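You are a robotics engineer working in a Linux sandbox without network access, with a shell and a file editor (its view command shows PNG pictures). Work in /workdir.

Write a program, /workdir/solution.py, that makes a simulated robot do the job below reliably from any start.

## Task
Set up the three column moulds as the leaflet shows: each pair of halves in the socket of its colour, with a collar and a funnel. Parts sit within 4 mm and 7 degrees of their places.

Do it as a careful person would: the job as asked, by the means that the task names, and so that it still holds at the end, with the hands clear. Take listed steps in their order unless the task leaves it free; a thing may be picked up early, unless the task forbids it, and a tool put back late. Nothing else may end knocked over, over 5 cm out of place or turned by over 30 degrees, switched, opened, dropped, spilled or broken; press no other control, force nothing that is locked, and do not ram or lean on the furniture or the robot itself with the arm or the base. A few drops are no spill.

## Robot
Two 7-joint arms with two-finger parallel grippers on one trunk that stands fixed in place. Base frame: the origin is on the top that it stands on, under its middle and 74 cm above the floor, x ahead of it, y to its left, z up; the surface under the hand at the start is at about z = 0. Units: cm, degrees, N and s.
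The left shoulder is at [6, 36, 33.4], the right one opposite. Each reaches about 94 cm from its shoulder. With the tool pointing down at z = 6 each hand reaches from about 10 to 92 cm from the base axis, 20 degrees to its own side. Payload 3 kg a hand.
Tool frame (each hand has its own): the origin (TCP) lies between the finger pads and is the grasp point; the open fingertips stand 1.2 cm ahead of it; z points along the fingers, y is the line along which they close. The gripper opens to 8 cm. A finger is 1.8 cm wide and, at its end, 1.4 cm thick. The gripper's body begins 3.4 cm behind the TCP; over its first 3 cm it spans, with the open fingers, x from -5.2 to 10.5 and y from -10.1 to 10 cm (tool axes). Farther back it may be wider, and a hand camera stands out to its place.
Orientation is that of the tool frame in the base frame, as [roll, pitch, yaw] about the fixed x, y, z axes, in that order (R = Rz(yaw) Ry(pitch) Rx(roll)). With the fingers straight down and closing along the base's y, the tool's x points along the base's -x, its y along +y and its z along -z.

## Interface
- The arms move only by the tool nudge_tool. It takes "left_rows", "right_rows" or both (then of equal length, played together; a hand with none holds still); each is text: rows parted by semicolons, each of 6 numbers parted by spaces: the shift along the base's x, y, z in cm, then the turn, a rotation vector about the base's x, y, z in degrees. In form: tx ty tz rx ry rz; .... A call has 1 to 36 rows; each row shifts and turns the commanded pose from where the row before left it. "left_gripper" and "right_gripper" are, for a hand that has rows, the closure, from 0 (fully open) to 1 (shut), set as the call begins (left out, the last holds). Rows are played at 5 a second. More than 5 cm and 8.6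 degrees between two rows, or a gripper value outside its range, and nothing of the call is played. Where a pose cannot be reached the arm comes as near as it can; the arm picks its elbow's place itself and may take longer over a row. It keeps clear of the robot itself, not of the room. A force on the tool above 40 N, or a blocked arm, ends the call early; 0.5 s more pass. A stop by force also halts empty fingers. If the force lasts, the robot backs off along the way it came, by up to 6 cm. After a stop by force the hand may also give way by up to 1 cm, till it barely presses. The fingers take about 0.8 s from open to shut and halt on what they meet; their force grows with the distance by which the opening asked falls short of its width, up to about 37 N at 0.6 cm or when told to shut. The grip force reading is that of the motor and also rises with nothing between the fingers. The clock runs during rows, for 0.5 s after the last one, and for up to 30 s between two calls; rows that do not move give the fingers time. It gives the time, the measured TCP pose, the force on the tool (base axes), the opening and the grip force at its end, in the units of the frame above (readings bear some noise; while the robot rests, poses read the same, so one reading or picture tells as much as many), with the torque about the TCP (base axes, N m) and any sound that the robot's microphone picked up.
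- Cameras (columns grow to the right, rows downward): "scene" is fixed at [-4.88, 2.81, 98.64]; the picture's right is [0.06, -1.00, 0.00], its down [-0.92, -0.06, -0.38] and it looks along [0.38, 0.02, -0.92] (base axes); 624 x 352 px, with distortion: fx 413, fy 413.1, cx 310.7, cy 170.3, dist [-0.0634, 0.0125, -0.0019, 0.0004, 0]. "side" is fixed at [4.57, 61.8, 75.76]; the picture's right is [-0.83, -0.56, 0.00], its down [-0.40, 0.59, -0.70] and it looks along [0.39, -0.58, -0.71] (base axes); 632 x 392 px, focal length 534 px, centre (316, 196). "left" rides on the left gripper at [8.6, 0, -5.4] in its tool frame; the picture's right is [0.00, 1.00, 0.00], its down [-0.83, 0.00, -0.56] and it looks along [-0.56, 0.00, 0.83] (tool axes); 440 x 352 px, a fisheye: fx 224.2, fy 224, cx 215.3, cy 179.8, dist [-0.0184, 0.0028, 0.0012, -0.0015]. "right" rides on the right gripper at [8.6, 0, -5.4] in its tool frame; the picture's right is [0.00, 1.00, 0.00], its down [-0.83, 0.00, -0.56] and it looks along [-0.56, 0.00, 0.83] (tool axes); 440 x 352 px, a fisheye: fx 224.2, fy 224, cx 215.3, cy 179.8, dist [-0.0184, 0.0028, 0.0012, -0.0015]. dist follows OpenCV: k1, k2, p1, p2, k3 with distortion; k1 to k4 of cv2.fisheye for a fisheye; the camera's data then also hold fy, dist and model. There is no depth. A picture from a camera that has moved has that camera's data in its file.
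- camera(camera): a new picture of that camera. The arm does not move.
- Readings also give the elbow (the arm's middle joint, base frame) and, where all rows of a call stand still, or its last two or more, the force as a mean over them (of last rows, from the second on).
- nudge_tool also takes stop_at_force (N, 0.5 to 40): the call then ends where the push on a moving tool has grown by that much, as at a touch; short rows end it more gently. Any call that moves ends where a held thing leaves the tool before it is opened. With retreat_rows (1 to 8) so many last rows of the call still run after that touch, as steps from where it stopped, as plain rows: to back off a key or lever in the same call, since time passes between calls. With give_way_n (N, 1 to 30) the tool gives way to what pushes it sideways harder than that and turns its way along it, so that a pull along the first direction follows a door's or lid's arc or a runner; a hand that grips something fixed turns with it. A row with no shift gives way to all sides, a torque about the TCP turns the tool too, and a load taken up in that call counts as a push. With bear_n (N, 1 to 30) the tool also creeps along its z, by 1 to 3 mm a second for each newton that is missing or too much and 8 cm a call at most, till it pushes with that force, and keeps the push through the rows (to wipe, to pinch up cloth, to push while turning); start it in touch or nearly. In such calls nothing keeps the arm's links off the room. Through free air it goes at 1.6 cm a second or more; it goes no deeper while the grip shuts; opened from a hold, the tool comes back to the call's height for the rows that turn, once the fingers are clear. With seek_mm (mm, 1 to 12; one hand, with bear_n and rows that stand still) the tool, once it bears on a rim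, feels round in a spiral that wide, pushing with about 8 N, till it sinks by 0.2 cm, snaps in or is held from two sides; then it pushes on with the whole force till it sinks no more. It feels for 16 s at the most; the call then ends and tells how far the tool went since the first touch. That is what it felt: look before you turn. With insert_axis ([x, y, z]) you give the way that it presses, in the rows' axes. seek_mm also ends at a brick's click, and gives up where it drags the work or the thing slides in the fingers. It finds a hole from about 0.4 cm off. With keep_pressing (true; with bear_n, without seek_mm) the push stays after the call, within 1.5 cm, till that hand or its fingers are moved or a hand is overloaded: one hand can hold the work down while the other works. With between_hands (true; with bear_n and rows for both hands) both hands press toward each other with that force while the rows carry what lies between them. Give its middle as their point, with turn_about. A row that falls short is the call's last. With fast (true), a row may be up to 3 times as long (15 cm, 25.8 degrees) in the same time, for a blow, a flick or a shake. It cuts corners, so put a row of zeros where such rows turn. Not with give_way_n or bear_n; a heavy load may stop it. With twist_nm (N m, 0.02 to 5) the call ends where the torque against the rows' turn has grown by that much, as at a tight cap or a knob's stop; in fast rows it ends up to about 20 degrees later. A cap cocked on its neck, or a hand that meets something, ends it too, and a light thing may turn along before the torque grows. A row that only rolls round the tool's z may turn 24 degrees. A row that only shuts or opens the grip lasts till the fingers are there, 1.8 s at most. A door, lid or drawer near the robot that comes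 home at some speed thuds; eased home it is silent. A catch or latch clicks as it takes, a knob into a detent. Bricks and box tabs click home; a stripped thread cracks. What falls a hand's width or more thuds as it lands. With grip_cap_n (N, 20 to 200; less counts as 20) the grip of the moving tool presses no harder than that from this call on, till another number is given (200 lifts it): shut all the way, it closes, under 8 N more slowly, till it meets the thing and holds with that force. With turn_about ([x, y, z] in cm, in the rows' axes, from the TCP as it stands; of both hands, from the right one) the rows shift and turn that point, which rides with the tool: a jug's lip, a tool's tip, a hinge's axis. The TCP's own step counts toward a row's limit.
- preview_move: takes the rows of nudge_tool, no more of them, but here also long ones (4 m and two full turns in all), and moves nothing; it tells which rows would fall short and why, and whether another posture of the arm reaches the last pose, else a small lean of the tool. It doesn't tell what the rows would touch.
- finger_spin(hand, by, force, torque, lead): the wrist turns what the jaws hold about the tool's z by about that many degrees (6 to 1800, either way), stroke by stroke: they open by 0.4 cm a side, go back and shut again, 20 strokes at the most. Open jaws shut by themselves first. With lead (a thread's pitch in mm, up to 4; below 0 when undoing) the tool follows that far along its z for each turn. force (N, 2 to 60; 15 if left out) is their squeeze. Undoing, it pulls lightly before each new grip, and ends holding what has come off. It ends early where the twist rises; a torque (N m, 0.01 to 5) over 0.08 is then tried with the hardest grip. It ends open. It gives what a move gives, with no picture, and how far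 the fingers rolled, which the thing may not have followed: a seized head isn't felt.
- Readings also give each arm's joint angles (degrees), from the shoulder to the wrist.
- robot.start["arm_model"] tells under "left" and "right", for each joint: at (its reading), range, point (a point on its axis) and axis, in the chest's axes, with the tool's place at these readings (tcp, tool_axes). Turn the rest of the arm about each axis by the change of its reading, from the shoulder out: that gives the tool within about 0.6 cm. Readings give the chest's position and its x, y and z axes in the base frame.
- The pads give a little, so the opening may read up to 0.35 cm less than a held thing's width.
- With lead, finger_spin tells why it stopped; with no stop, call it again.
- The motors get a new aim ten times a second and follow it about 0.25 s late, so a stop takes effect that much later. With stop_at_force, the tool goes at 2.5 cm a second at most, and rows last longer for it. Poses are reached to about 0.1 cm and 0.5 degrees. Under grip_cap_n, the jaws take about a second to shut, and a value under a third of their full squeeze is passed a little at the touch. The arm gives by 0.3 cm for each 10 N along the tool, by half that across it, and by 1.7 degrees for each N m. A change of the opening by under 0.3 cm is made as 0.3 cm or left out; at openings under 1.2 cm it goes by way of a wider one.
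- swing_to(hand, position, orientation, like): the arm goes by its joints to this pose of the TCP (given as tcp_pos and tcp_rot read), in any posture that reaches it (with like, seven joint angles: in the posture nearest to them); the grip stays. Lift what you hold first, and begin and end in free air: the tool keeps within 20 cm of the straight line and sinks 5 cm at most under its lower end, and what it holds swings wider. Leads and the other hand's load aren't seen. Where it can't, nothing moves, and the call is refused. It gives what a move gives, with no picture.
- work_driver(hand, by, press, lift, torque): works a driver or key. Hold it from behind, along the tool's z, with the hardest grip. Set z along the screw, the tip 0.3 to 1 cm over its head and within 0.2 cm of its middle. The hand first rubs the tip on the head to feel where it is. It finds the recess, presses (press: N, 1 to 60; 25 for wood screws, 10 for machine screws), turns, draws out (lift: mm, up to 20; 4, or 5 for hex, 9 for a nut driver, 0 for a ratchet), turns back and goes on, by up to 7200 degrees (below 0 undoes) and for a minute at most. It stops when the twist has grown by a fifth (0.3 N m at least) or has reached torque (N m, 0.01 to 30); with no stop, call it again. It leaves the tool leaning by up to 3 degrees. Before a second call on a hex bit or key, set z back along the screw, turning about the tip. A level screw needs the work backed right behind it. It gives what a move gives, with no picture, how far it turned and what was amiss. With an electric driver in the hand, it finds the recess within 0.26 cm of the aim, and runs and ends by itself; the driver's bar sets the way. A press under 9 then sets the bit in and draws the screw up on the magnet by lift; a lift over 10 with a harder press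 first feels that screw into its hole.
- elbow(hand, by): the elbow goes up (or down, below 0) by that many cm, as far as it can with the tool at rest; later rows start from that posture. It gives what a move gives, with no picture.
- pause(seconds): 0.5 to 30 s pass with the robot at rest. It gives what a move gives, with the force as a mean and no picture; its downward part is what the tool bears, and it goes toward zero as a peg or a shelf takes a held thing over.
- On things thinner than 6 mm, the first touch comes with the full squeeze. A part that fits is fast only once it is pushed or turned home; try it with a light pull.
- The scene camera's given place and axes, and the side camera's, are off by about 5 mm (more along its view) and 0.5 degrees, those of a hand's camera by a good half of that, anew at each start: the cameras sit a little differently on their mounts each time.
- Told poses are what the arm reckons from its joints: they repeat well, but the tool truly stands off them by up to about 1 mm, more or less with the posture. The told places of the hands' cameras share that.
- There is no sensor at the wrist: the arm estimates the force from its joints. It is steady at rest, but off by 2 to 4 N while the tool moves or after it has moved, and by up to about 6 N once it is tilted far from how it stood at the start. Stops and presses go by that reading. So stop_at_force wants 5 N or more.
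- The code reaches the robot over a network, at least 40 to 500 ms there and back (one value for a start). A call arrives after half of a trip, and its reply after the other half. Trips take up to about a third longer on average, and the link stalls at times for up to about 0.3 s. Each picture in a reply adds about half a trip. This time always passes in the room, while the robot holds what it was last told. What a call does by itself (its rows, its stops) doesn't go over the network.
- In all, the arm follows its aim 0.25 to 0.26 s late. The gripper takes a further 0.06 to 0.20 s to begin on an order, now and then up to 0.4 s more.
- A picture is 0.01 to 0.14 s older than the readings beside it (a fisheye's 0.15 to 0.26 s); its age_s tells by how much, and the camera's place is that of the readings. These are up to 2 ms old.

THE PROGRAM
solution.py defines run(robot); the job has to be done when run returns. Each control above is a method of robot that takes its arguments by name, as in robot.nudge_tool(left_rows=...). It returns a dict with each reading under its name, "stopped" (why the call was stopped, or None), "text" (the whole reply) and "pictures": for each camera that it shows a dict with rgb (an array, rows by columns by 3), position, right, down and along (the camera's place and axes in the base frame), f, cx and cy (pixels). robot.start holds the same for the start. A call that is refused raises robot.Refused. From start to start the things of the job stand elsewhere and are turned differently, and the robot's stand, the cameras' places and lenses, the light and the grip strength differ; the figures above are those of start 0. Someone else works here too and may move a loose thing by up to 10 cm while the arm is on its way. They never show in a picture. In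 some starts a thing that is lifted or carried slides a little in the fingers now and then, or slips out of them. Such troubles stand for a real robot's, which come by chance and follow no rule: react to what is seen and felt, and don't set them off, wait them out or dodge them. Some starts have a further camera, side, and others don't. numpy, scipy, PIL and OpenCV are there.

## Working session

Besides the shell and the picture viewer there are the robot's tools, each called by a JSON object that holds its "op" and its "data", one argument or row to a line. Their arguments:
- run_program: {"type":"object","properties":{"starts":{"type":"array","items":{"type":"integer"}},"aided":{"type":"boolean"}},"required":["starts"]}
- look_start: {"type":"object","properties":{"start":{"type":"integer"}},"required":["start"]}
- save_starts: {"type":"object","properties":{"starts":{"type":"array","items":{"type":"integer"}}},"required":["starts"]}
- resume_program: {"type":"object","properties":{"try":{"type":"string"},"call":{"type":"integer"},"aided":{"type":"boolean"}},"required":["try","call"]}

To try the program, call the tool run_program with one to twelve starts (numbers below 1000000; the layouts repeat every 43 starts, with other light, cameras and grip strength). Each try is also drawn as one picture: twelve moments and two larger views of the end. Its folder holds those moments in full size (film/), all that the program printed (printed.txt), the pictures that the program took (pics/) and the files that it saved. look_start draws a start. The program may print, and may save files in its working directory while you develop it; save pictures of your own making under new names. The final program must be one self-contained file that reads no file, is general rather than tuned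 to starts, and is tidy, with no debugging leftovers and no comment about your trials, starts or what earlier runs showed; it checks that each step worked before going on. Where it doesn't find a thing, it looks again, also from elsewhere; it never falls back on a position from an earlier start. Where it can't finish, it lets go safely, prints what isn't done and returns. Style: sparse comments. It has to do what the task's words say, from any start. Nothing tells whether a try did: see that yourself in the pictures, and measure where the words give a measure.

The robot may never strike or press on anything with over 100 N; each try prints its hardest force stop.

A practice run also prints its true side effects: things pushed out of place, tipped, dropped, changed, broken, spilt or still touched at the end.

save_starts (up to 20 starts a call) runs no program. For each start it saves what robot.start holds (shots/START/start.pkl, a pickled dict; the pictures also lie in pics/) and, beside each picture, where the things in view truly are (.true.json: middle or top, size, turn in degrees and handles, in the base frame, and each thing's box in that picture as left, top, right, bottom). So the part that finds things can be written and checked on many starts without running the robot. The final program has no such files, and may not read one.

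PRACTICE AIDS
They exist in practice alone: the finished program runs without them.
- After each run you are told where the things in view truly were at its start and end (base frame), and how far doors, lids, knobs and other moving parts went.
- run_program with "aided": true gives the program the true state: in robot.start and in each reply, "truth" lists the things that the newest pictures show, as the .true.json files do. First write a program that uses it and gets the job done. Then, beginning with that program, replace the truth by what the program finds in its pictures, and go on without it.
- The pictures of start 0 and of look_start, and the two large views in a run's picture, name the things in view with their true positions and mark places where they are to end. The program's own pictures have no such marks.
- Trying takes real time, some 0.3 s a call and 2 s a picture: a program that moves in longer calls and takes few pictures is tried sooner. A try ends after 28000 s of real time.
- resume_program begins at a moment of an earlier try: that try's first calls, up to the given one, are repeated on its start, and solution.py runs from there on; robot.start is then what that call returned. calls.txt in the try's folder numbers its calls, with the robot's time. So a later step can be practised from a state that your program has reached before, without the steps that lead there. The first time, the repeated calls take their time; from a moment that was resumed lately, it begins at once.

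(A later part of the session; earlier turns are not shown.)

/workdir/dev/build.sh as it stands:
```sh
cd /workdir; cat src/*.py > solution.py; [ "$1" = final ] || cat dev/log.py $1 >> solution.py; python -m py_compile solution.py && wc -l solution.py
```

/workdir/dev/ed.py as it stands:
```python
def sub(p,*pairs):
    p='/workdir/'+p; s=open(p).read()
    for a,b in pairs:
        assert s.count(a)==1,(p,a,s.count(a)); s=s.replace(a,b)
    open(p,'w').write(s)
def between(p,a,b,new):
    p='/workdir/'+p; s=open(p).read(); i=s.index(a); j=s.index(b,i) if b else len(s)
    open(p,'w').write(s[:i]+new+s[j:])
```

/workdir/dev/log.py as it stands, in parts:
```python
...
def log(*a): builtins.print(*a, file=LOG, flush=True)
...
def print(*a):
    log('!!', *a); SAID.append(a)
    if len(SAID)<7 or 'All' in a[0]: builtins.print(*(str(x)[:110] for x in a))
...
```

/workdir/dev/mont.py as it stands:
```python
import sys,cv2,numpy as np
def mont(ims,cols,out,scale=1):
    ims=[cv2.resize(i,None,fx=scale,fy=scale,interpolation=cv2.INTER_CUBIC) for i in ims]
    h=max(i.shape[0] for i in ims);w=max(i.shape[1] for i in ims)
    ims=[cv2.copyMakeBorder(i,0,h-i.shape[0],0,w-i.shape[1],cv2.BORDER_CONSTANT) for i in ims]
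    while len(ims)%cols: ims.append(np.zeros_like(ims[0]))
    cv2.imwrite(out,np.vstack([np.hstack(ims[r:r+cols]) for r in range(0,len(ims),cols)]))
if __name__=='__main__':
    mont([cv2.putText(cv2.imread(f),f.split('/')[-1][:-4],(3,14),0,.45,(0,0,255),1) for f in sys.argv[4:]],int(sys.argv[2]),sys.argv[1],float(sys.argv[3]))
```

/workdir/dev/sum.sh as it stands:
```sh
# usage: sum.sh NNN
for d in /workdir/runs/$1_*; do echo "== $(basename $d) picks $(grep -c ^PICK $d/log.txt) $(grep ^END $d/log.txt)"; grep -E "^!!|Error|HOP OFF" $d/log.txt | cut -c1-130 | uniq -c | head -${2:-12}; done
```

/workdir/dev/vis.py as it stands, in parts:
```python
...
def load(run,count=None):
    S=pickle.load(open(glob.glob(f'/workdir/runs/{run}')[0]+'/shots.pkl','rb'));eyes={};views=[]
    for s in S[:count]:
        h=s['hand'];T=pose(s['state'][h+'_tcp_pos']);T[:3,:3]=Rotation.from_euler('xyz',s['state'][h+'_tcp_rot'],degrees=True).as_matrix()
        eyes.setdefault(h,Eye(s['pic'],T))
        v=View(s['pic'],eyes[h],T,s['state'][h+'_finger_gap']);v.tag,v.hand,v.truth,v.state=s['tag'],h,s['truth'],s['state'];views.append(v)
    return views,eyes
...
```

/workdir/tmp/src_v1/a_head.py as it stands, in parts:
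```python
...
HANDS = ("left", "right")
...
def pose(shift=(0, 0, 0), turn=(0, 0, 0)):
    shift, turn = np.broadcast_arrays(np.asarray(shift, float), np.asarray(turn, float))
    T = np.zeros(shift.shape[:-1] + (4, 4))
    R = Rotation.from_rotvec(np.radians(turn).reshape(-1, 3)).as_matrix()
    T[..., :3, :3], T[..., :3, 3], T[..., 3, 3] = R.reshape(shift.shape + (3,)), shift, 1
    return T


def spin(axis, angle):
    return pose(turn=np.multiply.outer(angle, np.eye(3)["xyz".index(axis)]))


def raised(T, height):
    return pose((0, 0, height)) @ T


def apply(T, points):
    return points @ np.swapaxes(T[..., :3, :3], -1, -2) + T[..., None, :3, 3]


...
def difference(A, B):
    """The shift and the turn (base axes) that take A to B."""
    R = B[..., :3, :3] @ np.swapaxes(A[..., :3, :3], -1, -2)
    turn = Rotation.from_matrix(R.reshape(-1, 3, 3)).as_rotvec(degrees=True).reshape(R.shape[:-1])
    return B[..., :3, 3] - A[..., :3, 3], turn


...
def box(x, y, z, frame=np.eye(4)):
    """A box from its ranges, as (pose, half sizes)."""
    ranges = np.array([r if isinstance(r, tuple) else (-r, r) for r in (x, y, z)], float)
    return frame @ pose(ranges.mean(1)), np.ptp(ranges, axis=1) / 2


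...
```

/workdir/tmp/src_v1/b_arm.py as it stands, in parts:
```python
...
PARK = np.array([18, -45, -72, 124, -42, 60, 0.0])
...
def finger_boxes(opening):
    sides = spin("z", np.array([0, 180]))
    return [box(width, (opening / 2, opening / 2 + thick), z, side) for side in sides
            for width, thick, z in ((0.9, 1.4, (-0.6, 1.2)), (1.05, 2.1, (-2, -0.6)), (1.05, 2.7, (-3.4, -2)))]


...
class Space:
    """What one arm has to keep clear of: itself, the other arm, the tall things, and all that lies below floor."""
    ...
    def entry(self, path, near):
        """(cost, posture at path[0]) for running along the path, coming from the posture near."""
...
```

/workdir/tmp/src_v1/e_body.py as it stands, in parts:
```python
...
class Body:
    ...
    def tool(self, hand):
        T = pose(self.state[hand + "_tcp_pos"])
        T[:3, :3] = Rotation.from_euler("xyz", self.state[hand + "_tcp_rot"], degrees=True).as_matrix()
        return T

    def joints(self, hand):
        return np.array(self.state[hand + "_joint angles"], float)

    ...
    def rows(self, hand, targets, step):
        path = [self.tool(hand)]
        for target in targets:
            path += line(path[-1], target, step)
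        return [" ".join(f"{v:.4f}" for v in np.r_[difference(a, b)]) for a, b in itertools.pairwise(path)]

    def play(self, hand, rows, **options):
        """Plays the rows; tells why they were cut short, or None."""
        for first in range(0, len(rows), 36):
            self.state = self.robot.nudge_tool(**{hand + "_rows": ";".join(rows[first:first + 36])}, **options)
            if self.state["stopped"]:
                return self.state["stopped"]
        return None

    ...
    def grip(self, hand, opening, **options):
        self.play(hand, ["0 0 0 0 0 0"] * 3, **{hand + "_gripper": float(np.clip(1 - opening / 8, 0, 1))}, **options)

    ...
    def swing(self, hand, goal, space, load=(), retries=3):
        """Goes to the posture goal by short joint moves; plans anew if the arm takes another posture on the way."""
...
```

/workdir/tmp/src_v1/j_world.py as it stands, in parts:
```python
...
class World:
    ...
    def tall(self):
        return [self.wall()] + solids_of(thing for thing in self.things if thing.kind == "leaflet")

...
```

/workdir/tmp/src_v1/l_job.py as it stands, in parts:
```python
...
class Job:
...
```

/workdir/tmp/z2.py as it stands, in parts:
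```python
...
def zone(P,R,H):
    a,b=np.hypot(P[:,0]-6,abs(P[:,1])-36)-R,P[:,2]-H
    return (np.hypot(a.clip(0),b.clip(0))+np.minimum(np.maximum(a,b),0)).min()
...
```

{"op": "run_program", "data": {
  "starts": [278,321,364,311,336,313],
  "aided": true
}}

```text
start 278: the program ran to its end; ended at 1166 s after 688 calls; force stops 0; side effects: none; picture: runs/036_start278/film.png
truly, at the start (base frame, cm): column stand middle [21.8, -2.4, 1.7], turned 16.0 degrees; green column half middle [21.9, 31.1, 6.3], turned -90.0 degrees; green column half middle [27.5, 23.9, 6.3], turned -90.0 degrees; column collar middle [21.9, -19.9, 2.4], turned -90.0 degrees; pouring funnel middle [18.3, -32.7, 2.3], turned -159.0 degrees; yellow column half middle [21.9, 23.9, 6.3], turned 90.0 degrees; yellow column half middle [33.1, 31.1, 6.3], turned -90.0 degrees; column collar middle [28.5, -19.9, 2.4], turned -90.0 degrees; pouring funnel middle [28.5, -27.3, 2.6], turned 90.0 degrees; purple column half middle [27.5, 31.1, 6.3], turned 90.0 degrees; purple column half middle [33.1, 23.9, 6.3], turned 90.0 degrees; column collar middle [35.1, -19.9, 2.4], turned -90.0 degrees; pouring funnel middle [35.1, -27.3, 2.6], turned 90.0 degrees; column mould leaflet middle [51.1, 6.6, 13.3], turned -92.0 degrees; masking tape middle [61.5, -44.0, 1.3], turned 90.0 degrees; ball of twine middle [63.0, 49.0, 3.5], turned 120.0 degrees
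truly, at the end (base frame, cm): column stand middle [21.8, -2.4, 1.7], turned 16.0 degrees; green column half middle [13.4, -3.9, 6.7], turned 17.0 degrees; green column half middle [14.0, -5.7, 6.7], turned -163.0 degrees; column collar middle [21.9, -2.4, 11.2], turned -164.0 degrees; pouring funnel middle [30.0, 0.0, 13.2], turned 28.0 degrees; yellow column half middle [21.5, -1.5, 6.7], turned 16.0 degrees; yellow column half middle [22.1, -3.3, 6.7], turned -164.0 degrees; column collar middle [30.0, -0.1, 11.2], turned -164.0 degrees; pouring funnel middle [21.8, -2.5, 13.2], turned 76.0 degrees; purple column half middle [29.8, 0.8, 6.7], turned 16.0 degrees; purple column half middle [30.2, -0.9, 6.7], turned -164.0 degrees; column collar middle [13.7, -4.8, 11.2], turned -163.0 degrees; pouring funnel middle [13.7, -4.8, 13.2], turned 102.0 degrees
Setback: the collar is not where it was
Setback: the funnel did not stay where it was put
Setback: the left hand did not get there: it fell short
Setback: the left hand did not get there: it fell short
Setback: the fingers did not get round the funnel
Setback: the left hand did not get there: it fell short
All three moulds are set up.

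start 321: the program ran to its end; ended at 1105 s after 597 calls; force stops 0; side effects: none; picture: runs/036_start321/film.png
truly, at the start (base frame, cm): column stand middle [21.8, -2.4, 1.7], turned 16.0 degrees; green column half middle [21.9, 31.1, 6.3], turned -90.0 degrees; green column half middle [27.5, 23.9, 6.3], turned -90.0 degrees; column collar middle [21.9, -19.9, 2.4], turned -90.0 degrees; pouring funnel middle [18.3, -32.7, 2.3], turned -159.0 degrees; yellow column half middle [21.9, 23.9, 6.3], turned 90.0 degrees; yellow column half middle [33.1, 31.1, 6.3], turned -90.0 degrees; column collar middle [28.5, -19.9, 2.4], turned -90.0 degrees; pouring funnel middle [28.5, -27.3, 2.6], turned 90.0 degrees; purple column half middle [27.5, 31.1, 6.3], turned 90.0 degrees; purple column half middle [33.1, 23.9, 6.3], turned 90.0 degrees; column collar middle [35.1, -19.9, 2.4], turned -90.0 degrees; pouring funnel middle [35.1, -27.3, 2.6], turned 90.0 degrees; masking tape middle [61.5, -44.0, 1.3], turned 90.0 degrees; column mould leaflet middle [51.1, 6.6, 13.3], turned -92.0 degrees; ball of twine middle [63.0, 49.0, 3.5], turned 120.0 degrees
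truly, at the end (base frame, cm): column stand middle [21.8, -2.4, 1.7], turned 16.0 degrees; green column half middle [13.4, -4.0, 6.7], turned 16.0 degrees; green column half middle [13.9, -5.7, 6.7], turned -164.0 degrees; column collar middle [30.0, 0.0, 11.2], turned -164.0 degrees; pouring funnel middle [29.9, -0.1, 13.2], turned -115.0 degrees; yellow column half middle [21.6, -1.5, 6.7], turned 16.0 degrees; yellow column half middle [22.1, -3.3, 6.7], turned -164.0 degrees; column collar middle [21.9, -2.4, 11.2], turned -164.0 degrees; pouring funnel middle [21.8, -2.4, 13.2], turned 101.0 degrees; purple column half middle [29.7, 0.9, 6.7], turned 16.0 degrees; purple column half middle [30.2, -0.9, 6.7], turned -164.0 degrees; column collar middle [13.6, -4.9, 11.2], turned -163.0 degrees; pouring funnel middle [13.6, -4.8, 13.2], turned 72.0 degrees
Setback: the fingers did not get round the funnel
Setback: the left hand did not get there: it fell short
Setback: the fingers did not get round the funnel
Setback: the left hand did not get there: it fell short
Setback: the fingers did not get round the funnel
Setback: the fingers did not get round the funnel
All three moulds are set up.

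start 364: the program ran to its end; ended at 829 s after 518 calls; force stops 0; side effects: none; picture: runs/036_start364/film.png
truly, at the start (base frame, cm): column stand middle [21.8, -2.4, 1.7], turned 16.0 degrees; green column half middle [21.9, 31.1, 6.3], turned -90.0 degrees; green column half middle [27.5, 23.9, 6.3], turned -90.0 degrees; column collar middle [21.9, -19.9, 2.4], turned -90.0 degrees; pouring funnel middle [18.3, -32.7, 2.3], turned -159.0 degrees; yellow column half middle [21.9, 23.9, 6.3], turned 90.0 degrees; yellow column half middle [33.1, 31.1, 6.3], turned -90.0 degrees; column collar middle [28.5, -19.9, 2.4], turned -90.0 degrees; pouring funnel middle [28.5, -27.3, 2.6], turned 90.0 degrees; purple column half middle [27.5, 31.1, 6.3], turned 90.0 degrees; purple column half middle [33.1, 23.9, 6.3], turned 90.0 degrees; column collar middle [35.1, -19.9, 2.4], turned -90.0 degrees; pouring funnel middle [35.1, -27.3, 2.6], turned 90.0 degrees; masking tape middle [61.5, -44.0, 1.3], turned 90.0 degrees; column mould leaflet middle [51.1, 6.6, 13.3], turned -92.0 degrees; ball of twine middle [63.0, 49.0, 3.5], turned 120.0 degrees
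truly, at the end (base frame, cm): column stand middle [21.8, -2.4, 1.7], turned 16.0 degrees; green column half middle [13.5, -4.0, 6.7], turned 17.0 degrees; green column half middle [14.0, -5.7, 6.7], turned -163.0 degrees; column collar middle [21.9, -2.4, 11.2], turned -164.0 degrees; pouring funnel middle [30.0, 0.0, 13.2], turned -164.0 degrees; yellow column half middle [21.6, -1.5, 6.7], turned 16.0 degrees; yellow column half middle [22.1, -3.3, 6.7], turned -164.0 degrees; column collar middle [30.1, 0.0, 11.2], turned -164.0 degrees; pouring funnel middle [21.9, -2.4, 13.2], turned 101.0 degrees; purple column half middle [29.8, 0.8, 6.7], turned 16.0 degrees; purple column half middle [30.3, -0.9, 6.7], turned -164.0 degrees; column collar middle [13.8, -4.8, 11.2], turned -163.0 degrees; pouring funnel middle [13.7, -4.9, 13.2], turned 94.0 degrees
Setback: the left hand did not get there: it fell short
All three moulds are set up.

start 311: the program ran to its end; ended at 982 s after 614 calls; force stops 0; side effects: none; picture: runs/036_start311/film.png
truly, at the start (base frame, cm): column stand middle [23.2, -0.9, 1.7], turned 44.0 degrees; green column half middle [16.9, 31.1, 6.3], turned -90.0 degrees; green column half middle [22.5, 23.9, 6.3], turned -90.0 degrees; column collar middle [16.9, -19.9, 2.4], turned -90.0 degrees; pouring funnel middle [16.9, -27.3, 2.6], turned 90.0 degrees; yellow column half middle [16.9, 23.9, 6.3], turned 90.0 degrees; yellow column half middle [28.1, 31.1, 6.3], turned -90.0 degrees; column collar middle [23.5, -19.9, 2.4], turned -90.0 degrees; pouring funnel middle [23.5, -27.3, 2.6], turned 90.0 degrees; purple column half middle [22.5, 31.1, 6.3], turned 90.0 degrees; purple column half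 middle [28.1, 23.9, 6.3], turned 90.0 degrees; column collar middle [30.1, -19.9, 2.4], turned -90.0 degrees; pouring funnel middle [30.1, -27.3, 2.6], turned 90.0 degrees; masking tape middle [56.5, -44.0, 1.3], turned 90.0 degrees; column mould leaflet middle [47.2, 3.8, 13.3], turned -90.0 degrees; ball of twine middle [58.0, 49.0, 3.5], turned 120.0 degrees
truly, at the end (base frame, cm): column stand middle [23.2, -0.9, 1.7], turned 44.0 degrees; green column half middle [16.5, -6.3, 6.7], turned 43.0 degrees; green column half middle [17.8, -7.6, 6.7], turned -136.0 degrees; column collar middle [29.3, 5.1, 11.2], turned 44.0 degrees; pouring funnel middle [17.0, -6.9, 13.2], turned -73.0 degrees; yellow column half middle [22.6, -0.3, 6.7], turned 44.0 degrees; yellow column half middle [23.8, -1.6, 6.7], turned -136.0 degrees; column collar middle [17.2, -6.9, 11.2], turned -137.0 degrees; pouring funnel middle [29.2, 5.0, 13.2], turned 91.0 degrees; purple column half middle [28.7, 5.7, 6.7], turned 44.0 degrees; purple column half middle [29.9, 4.4, 6.7], turned -136.0 degrees; column collar middle [23.2, -0.9, 11.2], turned -136.0 degrees; pouring funnel middle [23.2, -0.9, 13.2], turned 76.0 degrees
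Setback: the left hand did not get there: it fell short
Setback: the right hand did not get there: stopped in row 3 (right hand): the held thing left the tool; the co
All three moulds are set up.

start 336: the program ran to its end; ended at 799 s after 551 calls; force stops 0; side effects: none; picture: runs/036_start336/film.png
truly, at the start (base frame, cm): column stand middle [25.6, 1.9, 1.7], turned 112.0 degrees; green column half middle [16.9, 31.1, 6.3], turned -90.0 degrees; green column half middle [22.5, 23.9, 6.3], turned -90.0 degrees; column collar middle [16.9, -19.9, 2.4], turned -90.0 degrees; pouring funnel middle [16.9, -27.3, 2.6], turned 90.0 degrees; yellow column half middle [16.9, 23.9, 6.3], turned 90.0 degrees; yellow column half middle [28.1, 31.1, 6.3], turned -90.0 degrees; column collar middle [23.5, -19.9, 2.4], turned -90.0 degrees; pouring funnel middle [23.5, -27.3, 2.6], turned 90.0 degrees; purple column half middle [22.5, 31.1, 6.3], turned 90.0 degrees; purple column half middle [28.1, 23.9, 6.3], turned 90.0 degrees; column collar middle [33.6, -16.8, 1.9], turned -162.0 degrees; pouring funnel middle [30.1, -27.3, 2.6], turned 90.0 degrees; masking tape middle [56.5, -44.0, 1.3], turned 90.0 degrees; ball of twine middle [58.0, 49.0, 3.5], turned 120.0 degrees; column mould leaflet middle [47.5, 2.0, 13.3], turned -90.0 degrees
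truly, at the end (base frame, cm): column stand middle [25.6, 1.9, 1.7], turned 112.0 degrees; green column half middle [27.9, -6.4, 6.7], turned 112.0 degrees; green column half middle [29.6, -5.7, 6.7], turned -68.0 degrees; column collar middle [22.4, 9.8, 11.2], turned 112.0 degrees; pouring funnel middle [22.4, 9.8, 13.2], turned 47.0 degrees; yellow column half middle [24.7, 1.5, 6.7], turned 111.0 degrees; yellow column half middle [26.5, 2.2, 6.7], turned -68.0 degrees; column collar middle [28.8, -6.0, 11.2], turned -68.0 degrees; pouring funnel middle [25.6, 1.9, 13.2], turned 90.0 degrees; purple column half middle [21.5, 9.4, 6.7], turned 112.0 degrees; purple column half middle [23.2, 10.1, 6.7], turned -68.0 degrees; column collar middle [25.6, 1.8, 11.2], turned -69.0 degrees; pouring funnel middle [28.8, -6.1, 13.2], turned 86.0 degrees
All three moulds are set up.

start 313: the program ran to its end; ended at 795 s after 546 calls; force stops 0; side effects: none; picture: runs/036_start313/film.png
truly, at the start (base frame, cm): column stand middle [27.9, -1.8, 1.7], turned -5.0 degrees; green column half middle [21.9, 31.1, 6.3], turned -90.0 degrees; green column half middle [27.5, 23.9, 6.3], turned -90.0 degrees; column collar middle [21.6, -20.2, 2.4], turned -98.0 degrees; pouring funnel middle [18.8, -35.0, 1.8], turned -179.0 degrees; yellow column half middle [21.9, 23.9, 6.3], turned 90.0 degrees; yellow column half middle [21.9, 18.9, 5.5], turned 5.0 degrees; column collar middle [28.2, -21.0, 2.4], turned -98.0 degrees; pouring funnel middle [27.2, -28.4, 2.6], turned 82.0 degrees; purple column half middle [27.5, 31.1, 6.3], turned 90.0 degrees; purple column half middle [33.1, 23.9, 6.3], turned 90.0 degrees; column collar middle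 [38.8, -19.7, 1.8], turned -79.0 degrees; pouring funnel middle [33.7, -29.3, 2.6], turned 82.0 degrees; masking tape middle [61.5, -44.0, 1.3], turned 90.0 degrees; column mould leaflet middle [53.7, 3.3, 13.3], turned -89.0 degrees; ball of twine middle [63.0, 49.0, 3.5], turned 120.0 degrees
truly, at the end (base frame, cm): column stand middle [27.9, -1.8, 1.7], turned -5.0 degrees; green column half middle [19.6, -0.1, 6.7], turned -5.0 degrees; green column half middle [19.4, -1.9, 6.7], turned 175.0 degrees; column collar middle [27.9, -1.8, 11.2], turned 174.0 degrees; pouring funnel middle [36.3, -2.5, 13.2], turned -163.0 degrees; yellow column half middle [28.0, -0.9, 6.7], turned -6.0 degrees; yellow column half middle [27.8, -2.7, 6.7], turned 174.0 degrees; column collar middle [19.5, -1.0, 11.2], turned 175.0 degrees; pouring funnel middle [27.8, -1.9, 13.2], turned 81.0 degrees; purple column half middle [36.4, -1.6, 6.7], turned -5.0 degrees; purple column half middle [36.3, -3.4, 6.7], turned 175.0 degrees; column collar middle [36.4, -2.5, 11.2], turned 175.0 degrees; pouring funnel middle [19.5, -1.1, 13.2], turned 82.0 degrees
Setback: the fingers did not shut on the funnel
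All three moulds are set up.
```

```bash
cd /workdir; sh dev/sum.sh 036 | grep -v 'HOP OFF'; for d in runs/036_start{278,321,364}; do echo == $d; grep -A9 -E "^PICK.*funnel \[ 1[78]" $d/log.txt | grep -E 'PICK|feel|!!|FAILED' | cut -c1-170; done
```

```text
== 036_start278 picks 21 END real 1378
      1 !! Setback: the collar is not where it was
      1 !! Setback: the funnel did not stay where it was put
      2 !! Setback: the left hand did not get there: it fell short
      1 !! Setback: the fingers did not get round the funnel
      1 !! Setback: the left hand did not get there: it fell short
      2 !! Setback: the fingers did not get round the funnel
      1 !! Setback: the left hand did not get there: it fell short
      1 !! All three moulds are set up.
== 036_start311 picks 16 END real 1212
      1 !! Setback: the left hand did not get there: it fell short
      1 !! Setback: the right hand did not get there: stopped in row 3 (right hand): the held thing left the tool; the commanded pose is n
      1 !! All three moulds are set up.
== 036_start313 picks 13 END real 996
      1 !! Setback: the fingers did not shut on the funnel
      1 !! All three moulds are set up.
== 036_start321 picks 18 END real 1248
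      1 !! Setback: the fingers did not get round the funnel
      1 !! Setback: the left hand did not get there: it fell short
      1 !! Setback: the fingers did not get round the funnel
      1 !! Setback: the left hand did not get there: it fell short
      2 !! Setback: the fingers did not get round the funnel
      1 !! All three moulds are set up.
== 036_start336 picks 14 END real 978
      1 !! All three moulds are set up.
== 036_start364 picks 13 END real 981
      1 !! Setback: the left hand did not get there: it fell short
      1 !! All three moulds are set up.
== runs/036_start278
PICK ('funnel', 'purple') left funnel [ 18.36 -32.64   2.25] yaw -0.7 tilt 0.0 s0.62  w 4.65 at [0.  0.  1.7] lean 30.0 30.0 0.6s
  MOVE FAILED [18.43, -32.64, 8.54] F[-0.6, 1.0, -2.0] gap 5.67 margin 51  (array([-0.01,  0.03, -1.55]), array([-0.02,  0.21,  0.03])) [ 48.2  48.1  31.3  97.3  11.7  34
PICK ('funnel', 'purple') left funnel [ 18.42 -32.61   2.25] yaw -0.7 tilt 0.0 s0.58  w 4.65 at [0.  0.  1.7] lean 30.0 30.0 0.7s
  MOVE FAILED [18.36, -32.7, 8.54] F[0.1, -0.3, 0.7] gap 5.72 margin 48  (array([ 0.07,  0.03, -1.55]), array([0.09, 0.09, 0.09])) [  70.2   50.1    4.4   80.2   28.6   6
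PICK ('funnel', 'purple') left funnel [ 18.43 -32.67   2.25] yaw -0.7 tilt 0.0 s0.59  w 4.65 at [0.  0.  1.7] lean 30.0 30.0 0.7s
  feel [18.44, -32.67, 6.69] F[1.3, 1.1, 0.7] gap 5.72 margin 47  left [-0.06 -0.07 -2.72]
!! Setback: the fingers did not get round the funnel
PICK ('funnel', 'purple') left funnel [ 18.38 -32.74   2.27] yaw -0.6 tilt 0.0 s0.60  w 4.65 at [0.  0.  1.7] lean 30.0 30.0 22.2s
  MOVE FAILED [18.37, -32.63, 8.54] F[0.1, 0.9, -1.5] gap 5.85 margin 52  (array([ 0.07, -0.01, -1.55]), array([ 0.25, -0.1 , -0.18])) [ 50.5  47.2  28.7  97.3  15.9  35.
PICK ('funnel', 'purple') right funnel [ 18.36 -32.65   2.25] yaw -0.8 tilt 0.0 s0.57  w 4.65 at [0.  0.  1.7] lean 50.0 50.0 0.7s
  feel [18.45, -32.64, 4.49] F[0.2, -0.2, 2.3] gap 5.67 margin 6  left [-0.03  0.02 -0.54]
!! Setback: the fingers did not get round the funnel
PICK ('funnel', 'purple') right funnel [ 18.42 -32.62   2.25] yaw -1.6 tilt 0.0 s0.53  w 4.65 at [0.  0.  1.7] lean 50.0 50.0 0.8s
  feel [18.42, -32.74, 4.63] F[1.7, 0.5, 1.1] gap 5.67 margin 6  left [ 0.02 -0.01 -0.68]
!! Setback: the fingers did not get round the funnel
PICK ('funnel', 'purple') left funnel [ 18.39 -32.65   2.25] yaw -2.1 tilt 0.0 s0.55  w 4.65 at [0.  0.  1.7] lean 30.0 30.0 0.7s
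  MOVE FAILED [18.39, -32.65, 8.61] F[1.4, 0.2, 0.2] gap 5.8 margin 52  (array([ 0.02, -0.02, -1.62]), array([ 0.37, -0.15, -0.15])) [ 50.7  47.3  28.4  96.5  16.1  36.2 
PICK ('funnel', 'purple') left funnel [ 18.41 -32.67   2.25] yaw -2.2 tilt 0.0 s0.58  w 4.656516393104017 at [1.02 1.1  2.46] lean 50.0 50.0 29.8s
  feel [19.41, -31.59, 4.68] F[0.3, 2.2, -0.5] gap 5.75 margin 52  left [0.05 0.03 0.03]
== runs/036_start321
PICK ('funnel', 'purple') left funnel [ 18.29 -32.71   2.25] yaw -4.0 tilt 0.0 s0.67  w 4.65 at [0.  0.  1.7] lean 30.0 30.0 0.7s
  feel [18.33, -32.63, 6.81] F[0.2, 0.2, 0.0] gap 5.7 margin 50  left [ 0.03 -0.13 -2.84]
!! Setback: the fingers did not get round the funnel
PICK ('funnel', 'purple') left funnel [ 18.36 -32.76   2.27] yaw -4.9 tilt 0.0 s0.59  w 4.65 at [0.  0.  1.7] lean 30.0 30.0 0.7s
  MOVE FAILED [18.22, -32.79, 8.76] F[0.8, -0.7, 0.3] gap 5.7 margin 52  (array([-0.01,  0.03, -1.77]), array([0.08, 0.04, 0.04])) [ 52.7  46.6  26.4  96.2  18.1  36.9 -9
PICK ('funnel', 'purple') right funnel [ 18.21 -32.76   2.25] yaw -2.0 tilt 0.0 s0.68  w 4.65 at [0.  0.  1.7] lean 50.0 50.0 0.6s
  feel [18.44, -32.68, 4.63] F[-2.2, 0.8, 1.0] gap 5.76 margin 6  left [-0.02 -0.03 -0.68]
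!! Setback: the fingers did not get round the funnel
PICK ('funnel', 'purple') left funnel [ 18.42 -32.71   2.25] yaw -2.2 tilt 0.0 s0.58  w 4.645208875364129 at [1.   0.05 1.84] lean 20.0 20.0 22.5s
  MOVE FAILED [19.34, -32.68, 9.11] F[-0.1, -0.5, -0.5] gap 5.49 margin 44  (array([ 0.06, -0.06, -2.17]), array([-0.11, -0.13,  0.03])) [  46.5   54.5   37.2   84.3  -12
PICK ('funnel', 'purple') right funnel [ 18.22 -32.7    2.25] yaw -2.2 tilt 0.0 s0.59  w 4.65 at [0.  0.  1.7] lean 50.0 50.0 0.7s
  feel [18.36, -32.76, 4.67] F[-1.2, 1.2, 3.7] gap 5.76 margin 6  left [ 0.08  0.01 -0.72]
!! Setback: the fingers did not get round the funnel
PICK ('funnel', 'purple') left funnel [ 18.44 -32.75   2.25] yaw -2.4 tilt 0.0 s0.59  w 4.65 at [0.  0.  1.7] lean 50.0 50.0 0.7s
  feel [18.37, -32.76, 4.57] F[1.3, -0.2, -0.3] gap 5.7 margin 35  left [ 0.05  0.04 -0.62]
!! Setback: the fingers did not get round the funnel
PICK ('funnel', 'purple') right funnel [ 18.25 -32.73   2.25] yaw 2.1 tilt 0.0 s0.60  w 4.65 at [0.  0.  1.7] lean 50.0 50.0 0.6s
  feel [18.51, -32.81, 3.9] F[-2.6, -0.6, 1.9] gap 5.76 margin 7  left [-0.09  0.08  0.05]
== runs/036_start364
PICK ('funnel', 'purple') left funnel [ 18.37 -32.68   2.24] yaw -4.4 tilt 0.0 s0.62  w 4.65 at [0.  0.  1.7] lean 30.0 30.0 0.6s
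  MOVE FAILED [18.27, -32.72, 8.63] F[-1.0, -0.4, 1.4] gap 5.74 margin 52  (array([ 0.11, -0.01, -1.64]), array([-0.05,  0.09, -0.06])) [ 52.6  47.1  26.4  95.2  17.3  38
PICK ('funnel', 'purple') left funnel [ 18.38 -32.73   2.25] yaw -4.5 tilt 0.0 s0.57  w 4.65 at [0.  0.  1.7] lean 30.0 30.0 0.6s
  feel [18.45, -32.72, 4.0] F[-1.0, -0.1, 1.2] gap 5.66 margin 47  left [-0.02  0.05 -0.06]
```

```bash
cd /workdir; cat > dev/zone.py <<'E'

def run(robot):
    job=Job(robot); b=job.body; out=open('zone.txt','w')
    for hand in HANDS:
        t=b.tool(hand); b.play(hand,b.rows(hand,[raised(t,max(42-t[2,3],0))],2.5))
    hand='left'
    for lean,x in ((30,18.3),(50,18.3)):
        T=pose((x,-32.7,30))@spin('y',lean)@spin('x',180)
        q=Space(hand,PARK,job.world.tall(),5).entry([T,raised(T,-20)@pose((0,0,-3))],b.joints(hand))[1]
        job.swing(hand,q); b.grip(hand,5.7)
        r=robot.preview_move(left_rows=';'.join(b.rows(hand,[raised(T,-26.05)],0.8)))
        builtins.print(lean,{k:v for k,v in r.items() if k!='pictures'},file=out)
E
sh dev/build.sh dev/zone.py
```

```text
2083 solution.py
```

{"op": "run_program", "data": {
  "starts": [1]
}}

```text
start 1: the program ran to its end; ended at 16 s after 11 calls; force stops 0; side effects: none; picture: runs/037_start1/film.png
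truly, at the start (base frame, cm): column stand middle [26.1, -0.5, 1.7], turned 87.0 degrees; green column half middle [26.9, 26.1, 6.3], turned -90.0 degrees; green column half middle [32.5, 18.9, 6.3], turned -90.0 degrees; column collar middle [26.9, -24.9, 2.4], turned -90.0 degrees; pouring funnel middle [26.9, -32.3, 2.6], turned 90.0 degrees; yellow column half middle [26.9, 18.9, 6.3], turned 90.0 degrees; yellow column half middle [38.1, 26.1, 6.3], turned -90.0 degrees; column collar middle [33.5, -24.9, 2.4], turned -90.0 degrees; pouring funnel middle [33.5, -32.3, 2.6], turned 90.0 degrees; purple column half middle [32.5, 26.1, 6.3], turned 90.0 degrees; purple column half middle [38.1, 18.9, 6.3], turned 90.0 degrees; column collar middle [43.3, -23.4, 2.4], turned 115.0 degrees; pouring funnel middle [40.1, -32.3, 2.6], turned 90.0 degrees; column mould leaflet middle [58.7, -4.9, 13.3], turned -89.0 degrees; funnel holder middle [33.5, -28.5, 0.8], turned -90.0 degrees; ball of twine middle [68.0, 44.0, 3.5], turned 120.0 degrees
truly, at the end (base frame, cm): column stand middle [26.1, -0.5, 1.7], turned 87.0 degrees; green column half middle [26.9, 26.1, 6.3], turned -90.0 degrees; green column half middle [32.5, 18.9, 6.3], turned -90.0 degrees; column collar middle [26.9, -24.9, 2.4], turned -90.0 degrees; pouring funnel middle [26.9, -32.3, 2.6], turned 90.0 degrees; yellow column half middle [26.9, 18.9, 6.3], turned 90.0 degrees; yellow column half middle [38.1, 26.1, 6.3], turned -90.0 degrees; column collar middle [33.5, -24.9, 2.4], turned -90.0 degrees; pouring funnel middle [33.5, -32.3, 2.6], turned 90.0 degrees; purple column half middle [32.5, 26.1, 6.3], turned 90.0 degrees; purple column half middle [38.1, 18.9, 6.3], turned 90.0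 degrees; column collar middle [43.3, -23.4, 2.4], turned 115.0 degrees; pouring funnel middle [40.1, -32.3, 2.6], turned 90.0 degrees; funnel holder middle [33.5, -28.5, 0.8], turned -90.0 degrees
```

```bash
cd /workdir; cat runs/037_start1/zone.txt | cut -c1-1800
```

```text
30 {'stopped': None, 'text': "left hand would fall short: row 28, 29, 30, 31, 32, 33 (row 28: the arm would meet the robot's body; short by 0.7 cm and 0.0 degrees; no clear posture reaches the last pose from here; it does with the tool turned by [-13.0, 0.0, 8.0] degrees about the base axes)", 'left hand would fall short': "row 28, 29, 30, 31, 32, 33 (row 28: the arm would meet the robot's body; short by 0.7 cm and 0.0 degrees; no clear posture reaches the last pose from here; it does with the tool turned by [-13.0, 0.0, 8.0] degrees about the base axes)"}
50 {'stopped': None, 'text': 'every row is in reach', 'every row is in reach': ''}
```

```bash
cd /workdir; cat > dev/zone.py <<'E'

def run(robot):
    import re
    job=Job(robot); b=job.body; out=[]
    for hand in HANDS:
        t=b.tool(hand); b.play(hand,b.rows(hand,[raised(t,max(42-t[2,3],0))],2.5))
    def at(r,z,az,lean,flip,side=0): return pose((6,-36,0))@spin('z',side)@pose((r,0,z),(0,0,az))@spin('y',lean)@spin('x',180)@spin('z',flip)
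    for hand,side,azs in (('left',15,(0,-45,-90)),('right',15,(0,))):
      for az in azs:
        for flip in (0,180):
          for lean in ((0,10,20,30,40,50) if az==0 else (0,25,50)):
            T=at(14,30,az,lean,flip,side)
            q=Space(hand,PARK,job.world.tall(),0).entry([T,at(17,6,az,lean,flip,side)],b.joints(hand))[1]
            if q is None: log('no entry',hand,az,flip,lean); continue
            try: job.swing(hand,q)
            except Setback as e: log('no swing',hand,az,flip,lean); continue
            b.grip(hand,5.7)
            for r in np.arange(9.5,16.1,0.5):
                A=at(r,22,az,lean,flip,side)
                rows=[" ".join(f"{v:.4f}" for v in np.r_[difference(b.tool(hand),A)])]+["0 0 -0.6 0 0 0"]*35
                text=robot.preview_move(**{hand+'_rows':';'.join(rows)})['text']
                m=re.search(r'\(row (\d+): (.*?); short by ([\d.]+) cm',text)
                z=22-0.6*(int(m[1])-1)+float(m[3]) if m else None
                out.append(dict(hand=hand,az=az,flip=flip,lean=lean,r=r,z=z,why=m and m[2],A=A,q=b.joints(hand),text=text))
            pickle.dump(out,open('zone.pkl','wb'))
E
sh dev/build.sh dev/zone.py
```

```text
2096 solution.py
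```

{"op": "run_program", "data": {
  "starts": [1],
  "aided": true
}}

```text
start 1: the program ran to its end; ended at 77 s after 210 calls; force stops 0; side effects: none; picture: runs/038_start1/film.png
truly, at the start (base frame, cm): column stand middle [26.1, -0.5, 1.7], turned 87.0 degrees; green column half middle [26.9, 26.1, 6.3], turned -90.0 degrees; green column half middle [32.5, 18.9, 6.3], turned -90.0 degrees; column collar middle [26.9, -24.9, 2.4], turned -90.0 degrees; pouring funnel middle [26.9, -32.3, 2.6], turned 90.0 degrees; yellow column half middle [26.9, 18.9, 6.3], turned 90.0 degrees; yellow column half middle [38.1, 26.1, 6.3], turned -90.0 degrees; column collar middle [33.5, -24.9, 2.4], turned -90.0 degrees; pouring funnel middle [33.5, -32.3, 2.6], turned 90.0 degrees; purple column half middle [32.5, 26.1, 6.3], turned 90.0 degrees; purple column half middle [38.1, 18.9, 6.3], turned 90.0 degrees; column collar middle [43.3, -23.4, 2.4], turned 115.0 degrees; pouring funnel middle [40.1, -32.3, 2.6], turned 90.0 degrees; column mould leaflet middle [58.7, -4.9, 13.3], turned -89.0 degrees; funnel holder middle [33.5, -28.5, 0.8], turned -90.0 degrees; ball of twine middle [68.0, 44.0, 3.5], turned 120.0 degrees
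truly, at the end (base frame, cm): column stand middle [26.1, -0.5, 1.7], turned 87.0 degrees; green column half middle [26.9, 26.1, 6.3], turned -90.0 degrees; green column half middle [32.5, 18.9, 6.3], turned -90.0 degrees; column collar middle [26.9, -24.9, 2.4], turned -90.0 degrees; pouring funnel middle [26.9, -32.3, 2.6], turned 90.0 degrees; yellow column half middle [26.9, 18.9, 6.3], turned 90.0 degrees; yellow column half middle [38.1, 26.1, 6.3], turned -90.0 degrees; column collar middle [33.5, -24.9, 2.4], turned -90.0 degrees; pouring funnel middle [33.5, -32.3, 2.6], turned 90.0 degrees; purple column half middle [32.5, 26.1, 6.3], turned 90.0 degrees; purple column half middle [38.1, 18.9, 6.3], turned 90.0 degrees; column collar middle [43.3, -23.4, 2.4], turned 115.0 degrees; pouring funnel middle [40.1, -32.3, 2.6], turned 90.0 degrees; funnel holder middle [33.5, -28.5, 0.8], turned -90.0 degrees
```

```bash
cd /workdir; grep -v HOP runs/038_start1/log.txt | grep -v grip | head; python - <<'E'
import pickle,itertools,collections
Z=pickle.load(open('runs/038_start1/zone.pkl','rb'))
print(collections.Counter(d['why'] for d in Z))
print(' '*20,' '.join(f"{d['r']:5.1f}" for d in Z[:14]))
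for k,g in itertools.groupby(Z,key=lambda d:(d['hand'][0],d['az'],d['flip'],d['lean'])):
    print(f"{str(k):20}",' '.join('    -' if d['z'] is None else f"{d['z']:4.1f}"+(' ' if 'body' in d['why'] else '*') for d in g))
E
```

```text
no entry left 0 180 0
no entry left 0 180 10
no entry left 0 180 20
no entry left 0 180 30
no entry left -45 0 0
no entry left -45 0 25
no entry left -45 0 50
no entry left -45 180 0
no entry left -45 180 25
no entry left -45 180 50
Counter({"the arm would meet the robot's body": 82, None: 70, 'the arm would meet the other arm': 16})
                       9.5  10.0  10.5  11.0  11.5  12.0  12.5  13.0  13.5  14.0  14.5  15.0  15.5  16.0
('l', 0, 0, 0)       28.6* 28.1* 27.6* 26.9* 26.1* 25.0* 10.7  10.7  10.7  10.7  10.7  10.7  10.5      -
('l', 0, 0, 10)      26.8* 25.8* 24.5* 22.4* 10.3  10.3  10.3  10.1  10.1  10.0   9.9      -     -     -
('l', 0, 0, 20)      23.3* 16.4  16.2  16.1   9.9   9.7   9.5   9.3   9.2      -     -     -     -     -
('l', 0, 0, 30)      16.7  16.5  16.2  15.9   9.2   8.9   8.6      -     -     -     -     -     -     -
('l', 0, 0, 40)      16.7  16.7  16.2  15.8  15.4      -     -     -     -     -     -     -     -     -
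('l', 0, 0, 50)      16.8  16.8  16.4  15.8  15.2      -     -     -     -     -     -     -     -     -
('l', 0, 180, 40)    25.4* 24.8* 24.2* 23.5*  5.8   5.6   5.6   5.5   5.4   5.4      -     -     -     -
('l', 0, 180, 50)    22.4* 16.7  16.4  15.8  15.2   4.9   4.7      -     -     -     -     -     -     -
('r', 0, 0, 40)      24.1  23.7  23.1  22.5  15.6  14.4  12.9  11.1      -     -     -     -     -     -
('r', 0, 0, 50)      16.7  16.7  16.4  15.8  15.2      -     -     -     -     -     -     -     -     -
('r', 0, 180, 40)    25.9  25.4  24.9  24.1  23.4  22.4  20.1   5.5   5.4   5.4   5.2      -     -     -
('r', 0, 180, 50)    21.2  18.3  16.3  15.6  15.1   4.8   4.7      -     -     -     -     -     -     -
```

```bash
cd /workdir; python - <<'E'
import sys; sys.path.insert(0,'dev')
from ed import sub
sub('dev/zone.py',
("(('left',15,(0,-45,-90)),('right',15,(0,)))","(('left',15,(0,-30,-60,-90)),('left',50,(0,-45,-90)))"),
("((0,10,20,30,40,50) if az==0 else (0,25,50))","(0,20,40)"),
("T=at(14,30,az","T=at(25,30,az"),("at(17,6,az","at(25,6,az"),
("np.arange(9.5,16.1,0.5)","np.arange(11,23.6,0.75)"))
E
sh dev/build.sh dev/zone.py
```

```text
2096 solution.py
```

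{"op": "run_program", "data": {
  "starts": [1],
  "aided": true
}}

```text
start 1: the program ran to its end; ended at 225 s after 724 calls; force stops 0; side effects: none; picture: runs/039_start1/film.png
truly, at the start (base frame, cm): column stand middle [26.1, -0.5, 1.7], turned 87.0 degrees; green column half middle [26.9, 26.1, 6.3], turned -90.0 degrees; green column half middle [32.5, 18.9, 6.3], turned -90.0 degrees; column collar middle [26.9, -24.9, 2.4], turned -90.0 degrees; pouring funnel middle [26.9, -32.3, 2.6], turned 90.0 degrees; yellow column half middle [26.9, 18.9, 6.3], turned 90.0 degrees; yellow column half middle [38.1, 26.1, 6.3], turned -90.0 degrees; column collar middle [33.5, -24.9, 2.4], turned -90.0 degrees; pouring funnel middle [33.5, -32.3, 2.6], turned 90.0 degrees; purple column half middle [32.5, 26.1, 6.3], turned 90.0 degrees; purple column half middle [38.1, 18.9, 6.3], turned 90.0 degrees; column collar middle [43.3, -23.4, 2.4], turned 115.0 degrees; pouring funnel middle [40.1, -32.3, 2.6], turned 90.0 degrees; column mould leaflet middle [58.7, -4.9, 13.3], turned -89.0 degrees; funnel holder middle [33.5, -28.5, 0.8], turned -90.0 degrees; ball of twine middle [68.0, 44.0, 3.5], turned 120.0 degrees
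truly, at the end (base frame, cm): column stand middle [26.1, -0.5, 1.7], turned 87.0 degrees; green column half middle [26.9, 26.1, 6.3], turned -90.0 degrees; green column half middle [32.5, 18.9, 6.3], turned -90.0 degrees; column collar middle [26.9, -24.9, 2.4], turned -90.0 degrees; pouring funnel middle [26.9, -32.3, 2.6], turned 90.0 degrees; yellow column half middle [26.9, 18.9, 6.3], turned 90.0 degrees; yellow column half middle [38.1, 26.1, 6.3], turned -90.0 degrees; column collar middle [33.5, -24.9, 2.4], turned -90.0 degrees; pouring funnel middle [33.5, -32.3, 2.6], turned 90.0 degrees; purple column half middle [32.5, 26.1, 6.3], turned 90.0 degrees; purple column half middle [38.1, 18.9, 6.3], turned 90.0 degrees; column collar middle [43.3, -23.4, 2.4], turned 115.0 degrees; pouring funnel middle [40.1, -32.3, 2.6], turned 90.0 degrees; funnel holder middle [33.5, -28.5, 0.8], turned -90.0 degrees; column mould leaflet middle [58.7, -4.9, 13.3], turned -89.0 degrees
```

```bash
cd /workdir; grep -v HOP runs/039_start1/log.txt | grep -v grip | head; python - <<'E'
import pickle,itertools,collections,numpy as np
Z=pickle.load(open('runs/039_start1/zone.pkl','rb'))
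print(collections.Counter(d['why'] for d in Z))
print(' '*17,' '.join(f"{d['r']:5.1f}" for d in Z[:17]))
for k,g in itertools.groupby(Z,key=lambda d:(round(np.degrees(np.arctan2(d['A'][1,3]+36,d['A'][0,3]-6))),d['az'],d['flip'],d['lean'])):
    print(f"{','.join(map(str,k)):17}",' '.join('    -' if d['z'] is None else f"{d['z']:4.1f}"+(' ' if 'body' in d['why'] else '*') for d in g).rstrip(' -'))
E
```

```text
no entry left -30 0 40
no entry left -30 180 40
no entry left -60 0 40
no entry left -60 180 40
no entry left -90 0 40
no entry left -90 180 40
Counter({None: 285, 'the arm would meet the other arm': 193, "the arm would meet the robot's body": 134})
                   11.0  11.8  12.5  13.2  14.0  14.8  15.5  16.2  17.0  17.8  18.5  19.2  20.0  20.8  21.5  22.2  23.0
15,0,0,0          23.8* 22.8* 10.7  10.7  10.7  10.7  10.4
15,0,0,20         16.2*  9.8   9.5   9.2
15,0,0,40         15.8
15,0,180,0        30.5* 29.8* 29.0* 28.3* 27.4* 26.5* 25.6* 24.5* 23.2* 12.1* 10.4  10.4  10.1   8.9
15,0,180,20       26.7* 25.9* 25.1* 24.4* 23.6* 22.7*  7.4   7.4   7.4   6.6
15,0,180,40       22.6*  5.6   5.6   5.5   5.4
15,-30,0,0        26.0* 25.1* 24.3* 23.5* 22.6* 10.7  10.6
15,-30,0,20       23.4* 22.4* 16.2   9.5   9.1
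15,-30,180,0      27.9* 27.1* 26.0* 24.8* 23.3* 13.7* 10.4  10.4  10.4  10.4  10.3   8.8
15,-30,180,20     25.4* 24.5* 23.7* 22.7*  7.4   7.4   7.4   7.4   7.1
15,-60,0,0        29.2* 28.4* 27.6* 26.7* 25.8* 25.0* 24.1* 23.0* 11.9  11.9  11.3
15,-60,0,20       27.9* 27.1* 26.2* 25.3* 24.3* 23.2* 11.9  11.6  11.1
15,-60,180,0      29.0* 28.2* 27.4* 26.6* 25.7* 24.8* 23.8* 22.9* 11.8  11.8  11.2
15,-60,180,20     27.9* 27.1* 26.2* 25.1* 24.1* 23.1* 12.1  11.7  11.2
15,-90,0,0        29.4* 28.6* 27.9* 27.0* 26.1* 25.2* 24.2* 23.1* 11.9  11.9  11.9  11.8  11.1
15,-90,0,20       29.5* 28.8* 28.0* 27.2* 26.2* 25.4* 24.3* 23.2* 13.0  12.5  12.4  12.1  11.1
15,-90,180,0      29.4* 28.6* 27.9* 27.0* 26.2* 25.4* 24.5* 23.5* 22.5* 11.8  11.8  11.8  11.1
15,-90,180,20     30.1* 29.3* 28.7* 27.8* 27.1* 26.2* 25.5* 24.6* 23.7* 22.6* 12.6  12.2  11.3
50,0,0,0          24.5* 23.3* 22.3* 10.8  10.8  10.8  10.7
50,0,0,20         16.1   9.8   9.6   9.3
50,0,0,40         15.8
50,0,180,0        31.6* 30.8* 30.0* 29.3* 28.4* 27.4* 26.4* 25.0* 14.0* 10.4  10.4  10.4  10.1   8.9
50,0,180,20       28.2* 27.3* 26.6* 25.8* 24.8* 23.9* 22.8*  7.4   7.4   7.0
50,0,180,40       23.6* 22.7*  5.5   5.4   5.3
50,-45,0,0        25.1* 24.3* 23.5* 22.6* 14.1  11.8  11.8  11.6   9.8   3.9
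50,-45,0,20       16.7  16.7  16.7  16.4  16.1  11.2
50,-45,0,40       16.8  16.8  16.8  16.5  15.8
50,-45,180,0      31.2* 30.5* 29.6* 28.7* 27.8* 26.6* 25.2* 11.6
50,-45,180,20     28.4* 27.7* 26.9* 26.0* 25.1* 24.2* 23.0*
50,-45,180,40     23.8* 22.8* 16.7  16.4  15.8
50,-90,0,0        30.7* 30.0* 29.3* 28.4* 27.5* 26.6* 25.6* 24.7* 23.5* 22.1* 11.9  11.8  11.4
50,-90,0,20       29.3* 28.4* 27.6* 26.6* 25.5* 24.4* 23.2* 16.5* 12.5  12.5  12.4  12.4  11.6
50,-90,0,40       27.0* 26.2* 25.2* 24.4* 23.3* 20.3* 18.2* 15.9* 13.6  13.5  13.5  13.2  11.9
50,-90,180,0      30.6* 29.9* 29.1* 28.2* 27.5* 26.6* 25.8* 24.8* 23.9* 22.9* 11.8  11.8  11.3   7.3
50,-90,180,20     28.8* 27.8* 26.8* 25.9* 24.7* 23.8* 22.8* 16.5* 12.5  12.5  12.6  12.4  11.7
50,-90,180,40     27.4* 26.5* 25.6* 24.5* 23.4* 20.4* 18.3* 16.0* 13.6  13.6  13.5  13.2  12.0
```

```bash
cd /workdir; cat > tmp/zfit.py <<'E'
import sys,pickle,itertools; sys.path.insert(0,'/workdir/dev')
exec(open('/workdir/dev/vis.py').read())
from scipy.optimize import least_squares
Z=[d for r in('038','039') for d in pickle.load(open(f'runs/{r}_start1/zone.pkl','rb')) if d['hand']=='left' or d['lean']==50 and d['r']>10.9]
Z=[d for d in Z if d['z'] is None and d['r']<22 or d['z'] is not None and 'body' in d['why']]
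t=np.linspace(-1,1,15)
U=np.array([p for p in itertools.product(t,t,t) if np.sum(np.abs(p)==1)>=2 or p[2]==1])
def pts(boxes): return np.vstack([apply(f,U*h) for f,h in boxes])
def hand(p):
    return [box(p[3],p[4],(-13,-p[11])),box((-p[5],0),p[6],(-13,-p[7])),box((3,8),1.5,(-12,-6.6)),box(p[8],p[9],(-2.6,p[10]),pose((8.6,0,-5.4),(0,-34,0)))]
A=np.array([d['A'] for d in Z]); z=np.array([d['z'] or 1 for d in Z]); free=np.array([d['z'] is None for d in Z])
def gap(p,P):
    W=apply(A,P); r=np.hypot(W[...,0]-6,W[...,1]+36)-(p[0]-p[2]); h=W[...,2]-22+z[:,None]-(p[1]-p[2])
    return (np.hypot(r.clip(0),h.clip(0))+np.minimum(np.maximum(r,h),0)-p[2]).min(1)
p0=np.array([10.4,15.2,1,3.2,10.2,5.2,2,4.5,2.2,2.3,0,3.4])
def res(p):
    g=gap(p,pts(hand(p)+finger_boxes(5.7))); return np.r_[np.where(free,g.clip(None,0),g),0.05*(p-p0)]
r=least_squares(res,p0,loss='soft_l1',f_scale=.1,diff_step=1e-2,max_nfev=30); print(r.x)
e=res(r.x)[:len(Z)]; print(len(Z),e[~free].std(),np.percentile(abs(e[~free]),[50,90]))
for d,v in zip(Z,e):
    if abs(v)>.3: print(d['hand'],round(np.degrees(np.arctan2(d['A'][1,3]+36,d['A'][0,3]-6))),d['az'],d['flip'],d['lean'],d['r'],d['z'] and round(d['z'],1),round(v,2))
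E
python tmp/zfit.py
```

```text
[10.56 15.35  0.77  1.43  9.48  5.19  1.71  4.6   1.06  1.26 -0.19  3.57]
465 0.12982921687399776 [0.04 0.12]
left 15 -60 0 20 17.0 11.1 -0.4
left 15 -60 180 0 18.5 11.2 -0.33
left 15 -60 180 20 17.0 11.2 -0.31
left 15 -90 0 20 17.0 13.0 0.51
left 50 -45 0 0 14.0 14.1 -0.41
left 50 -45 0 0 17.0 9.8 0.33
left 50 -45 0 0 17.75 3.9 0.97
left 50 -90 180 0 20.75 7.3 0.7
```

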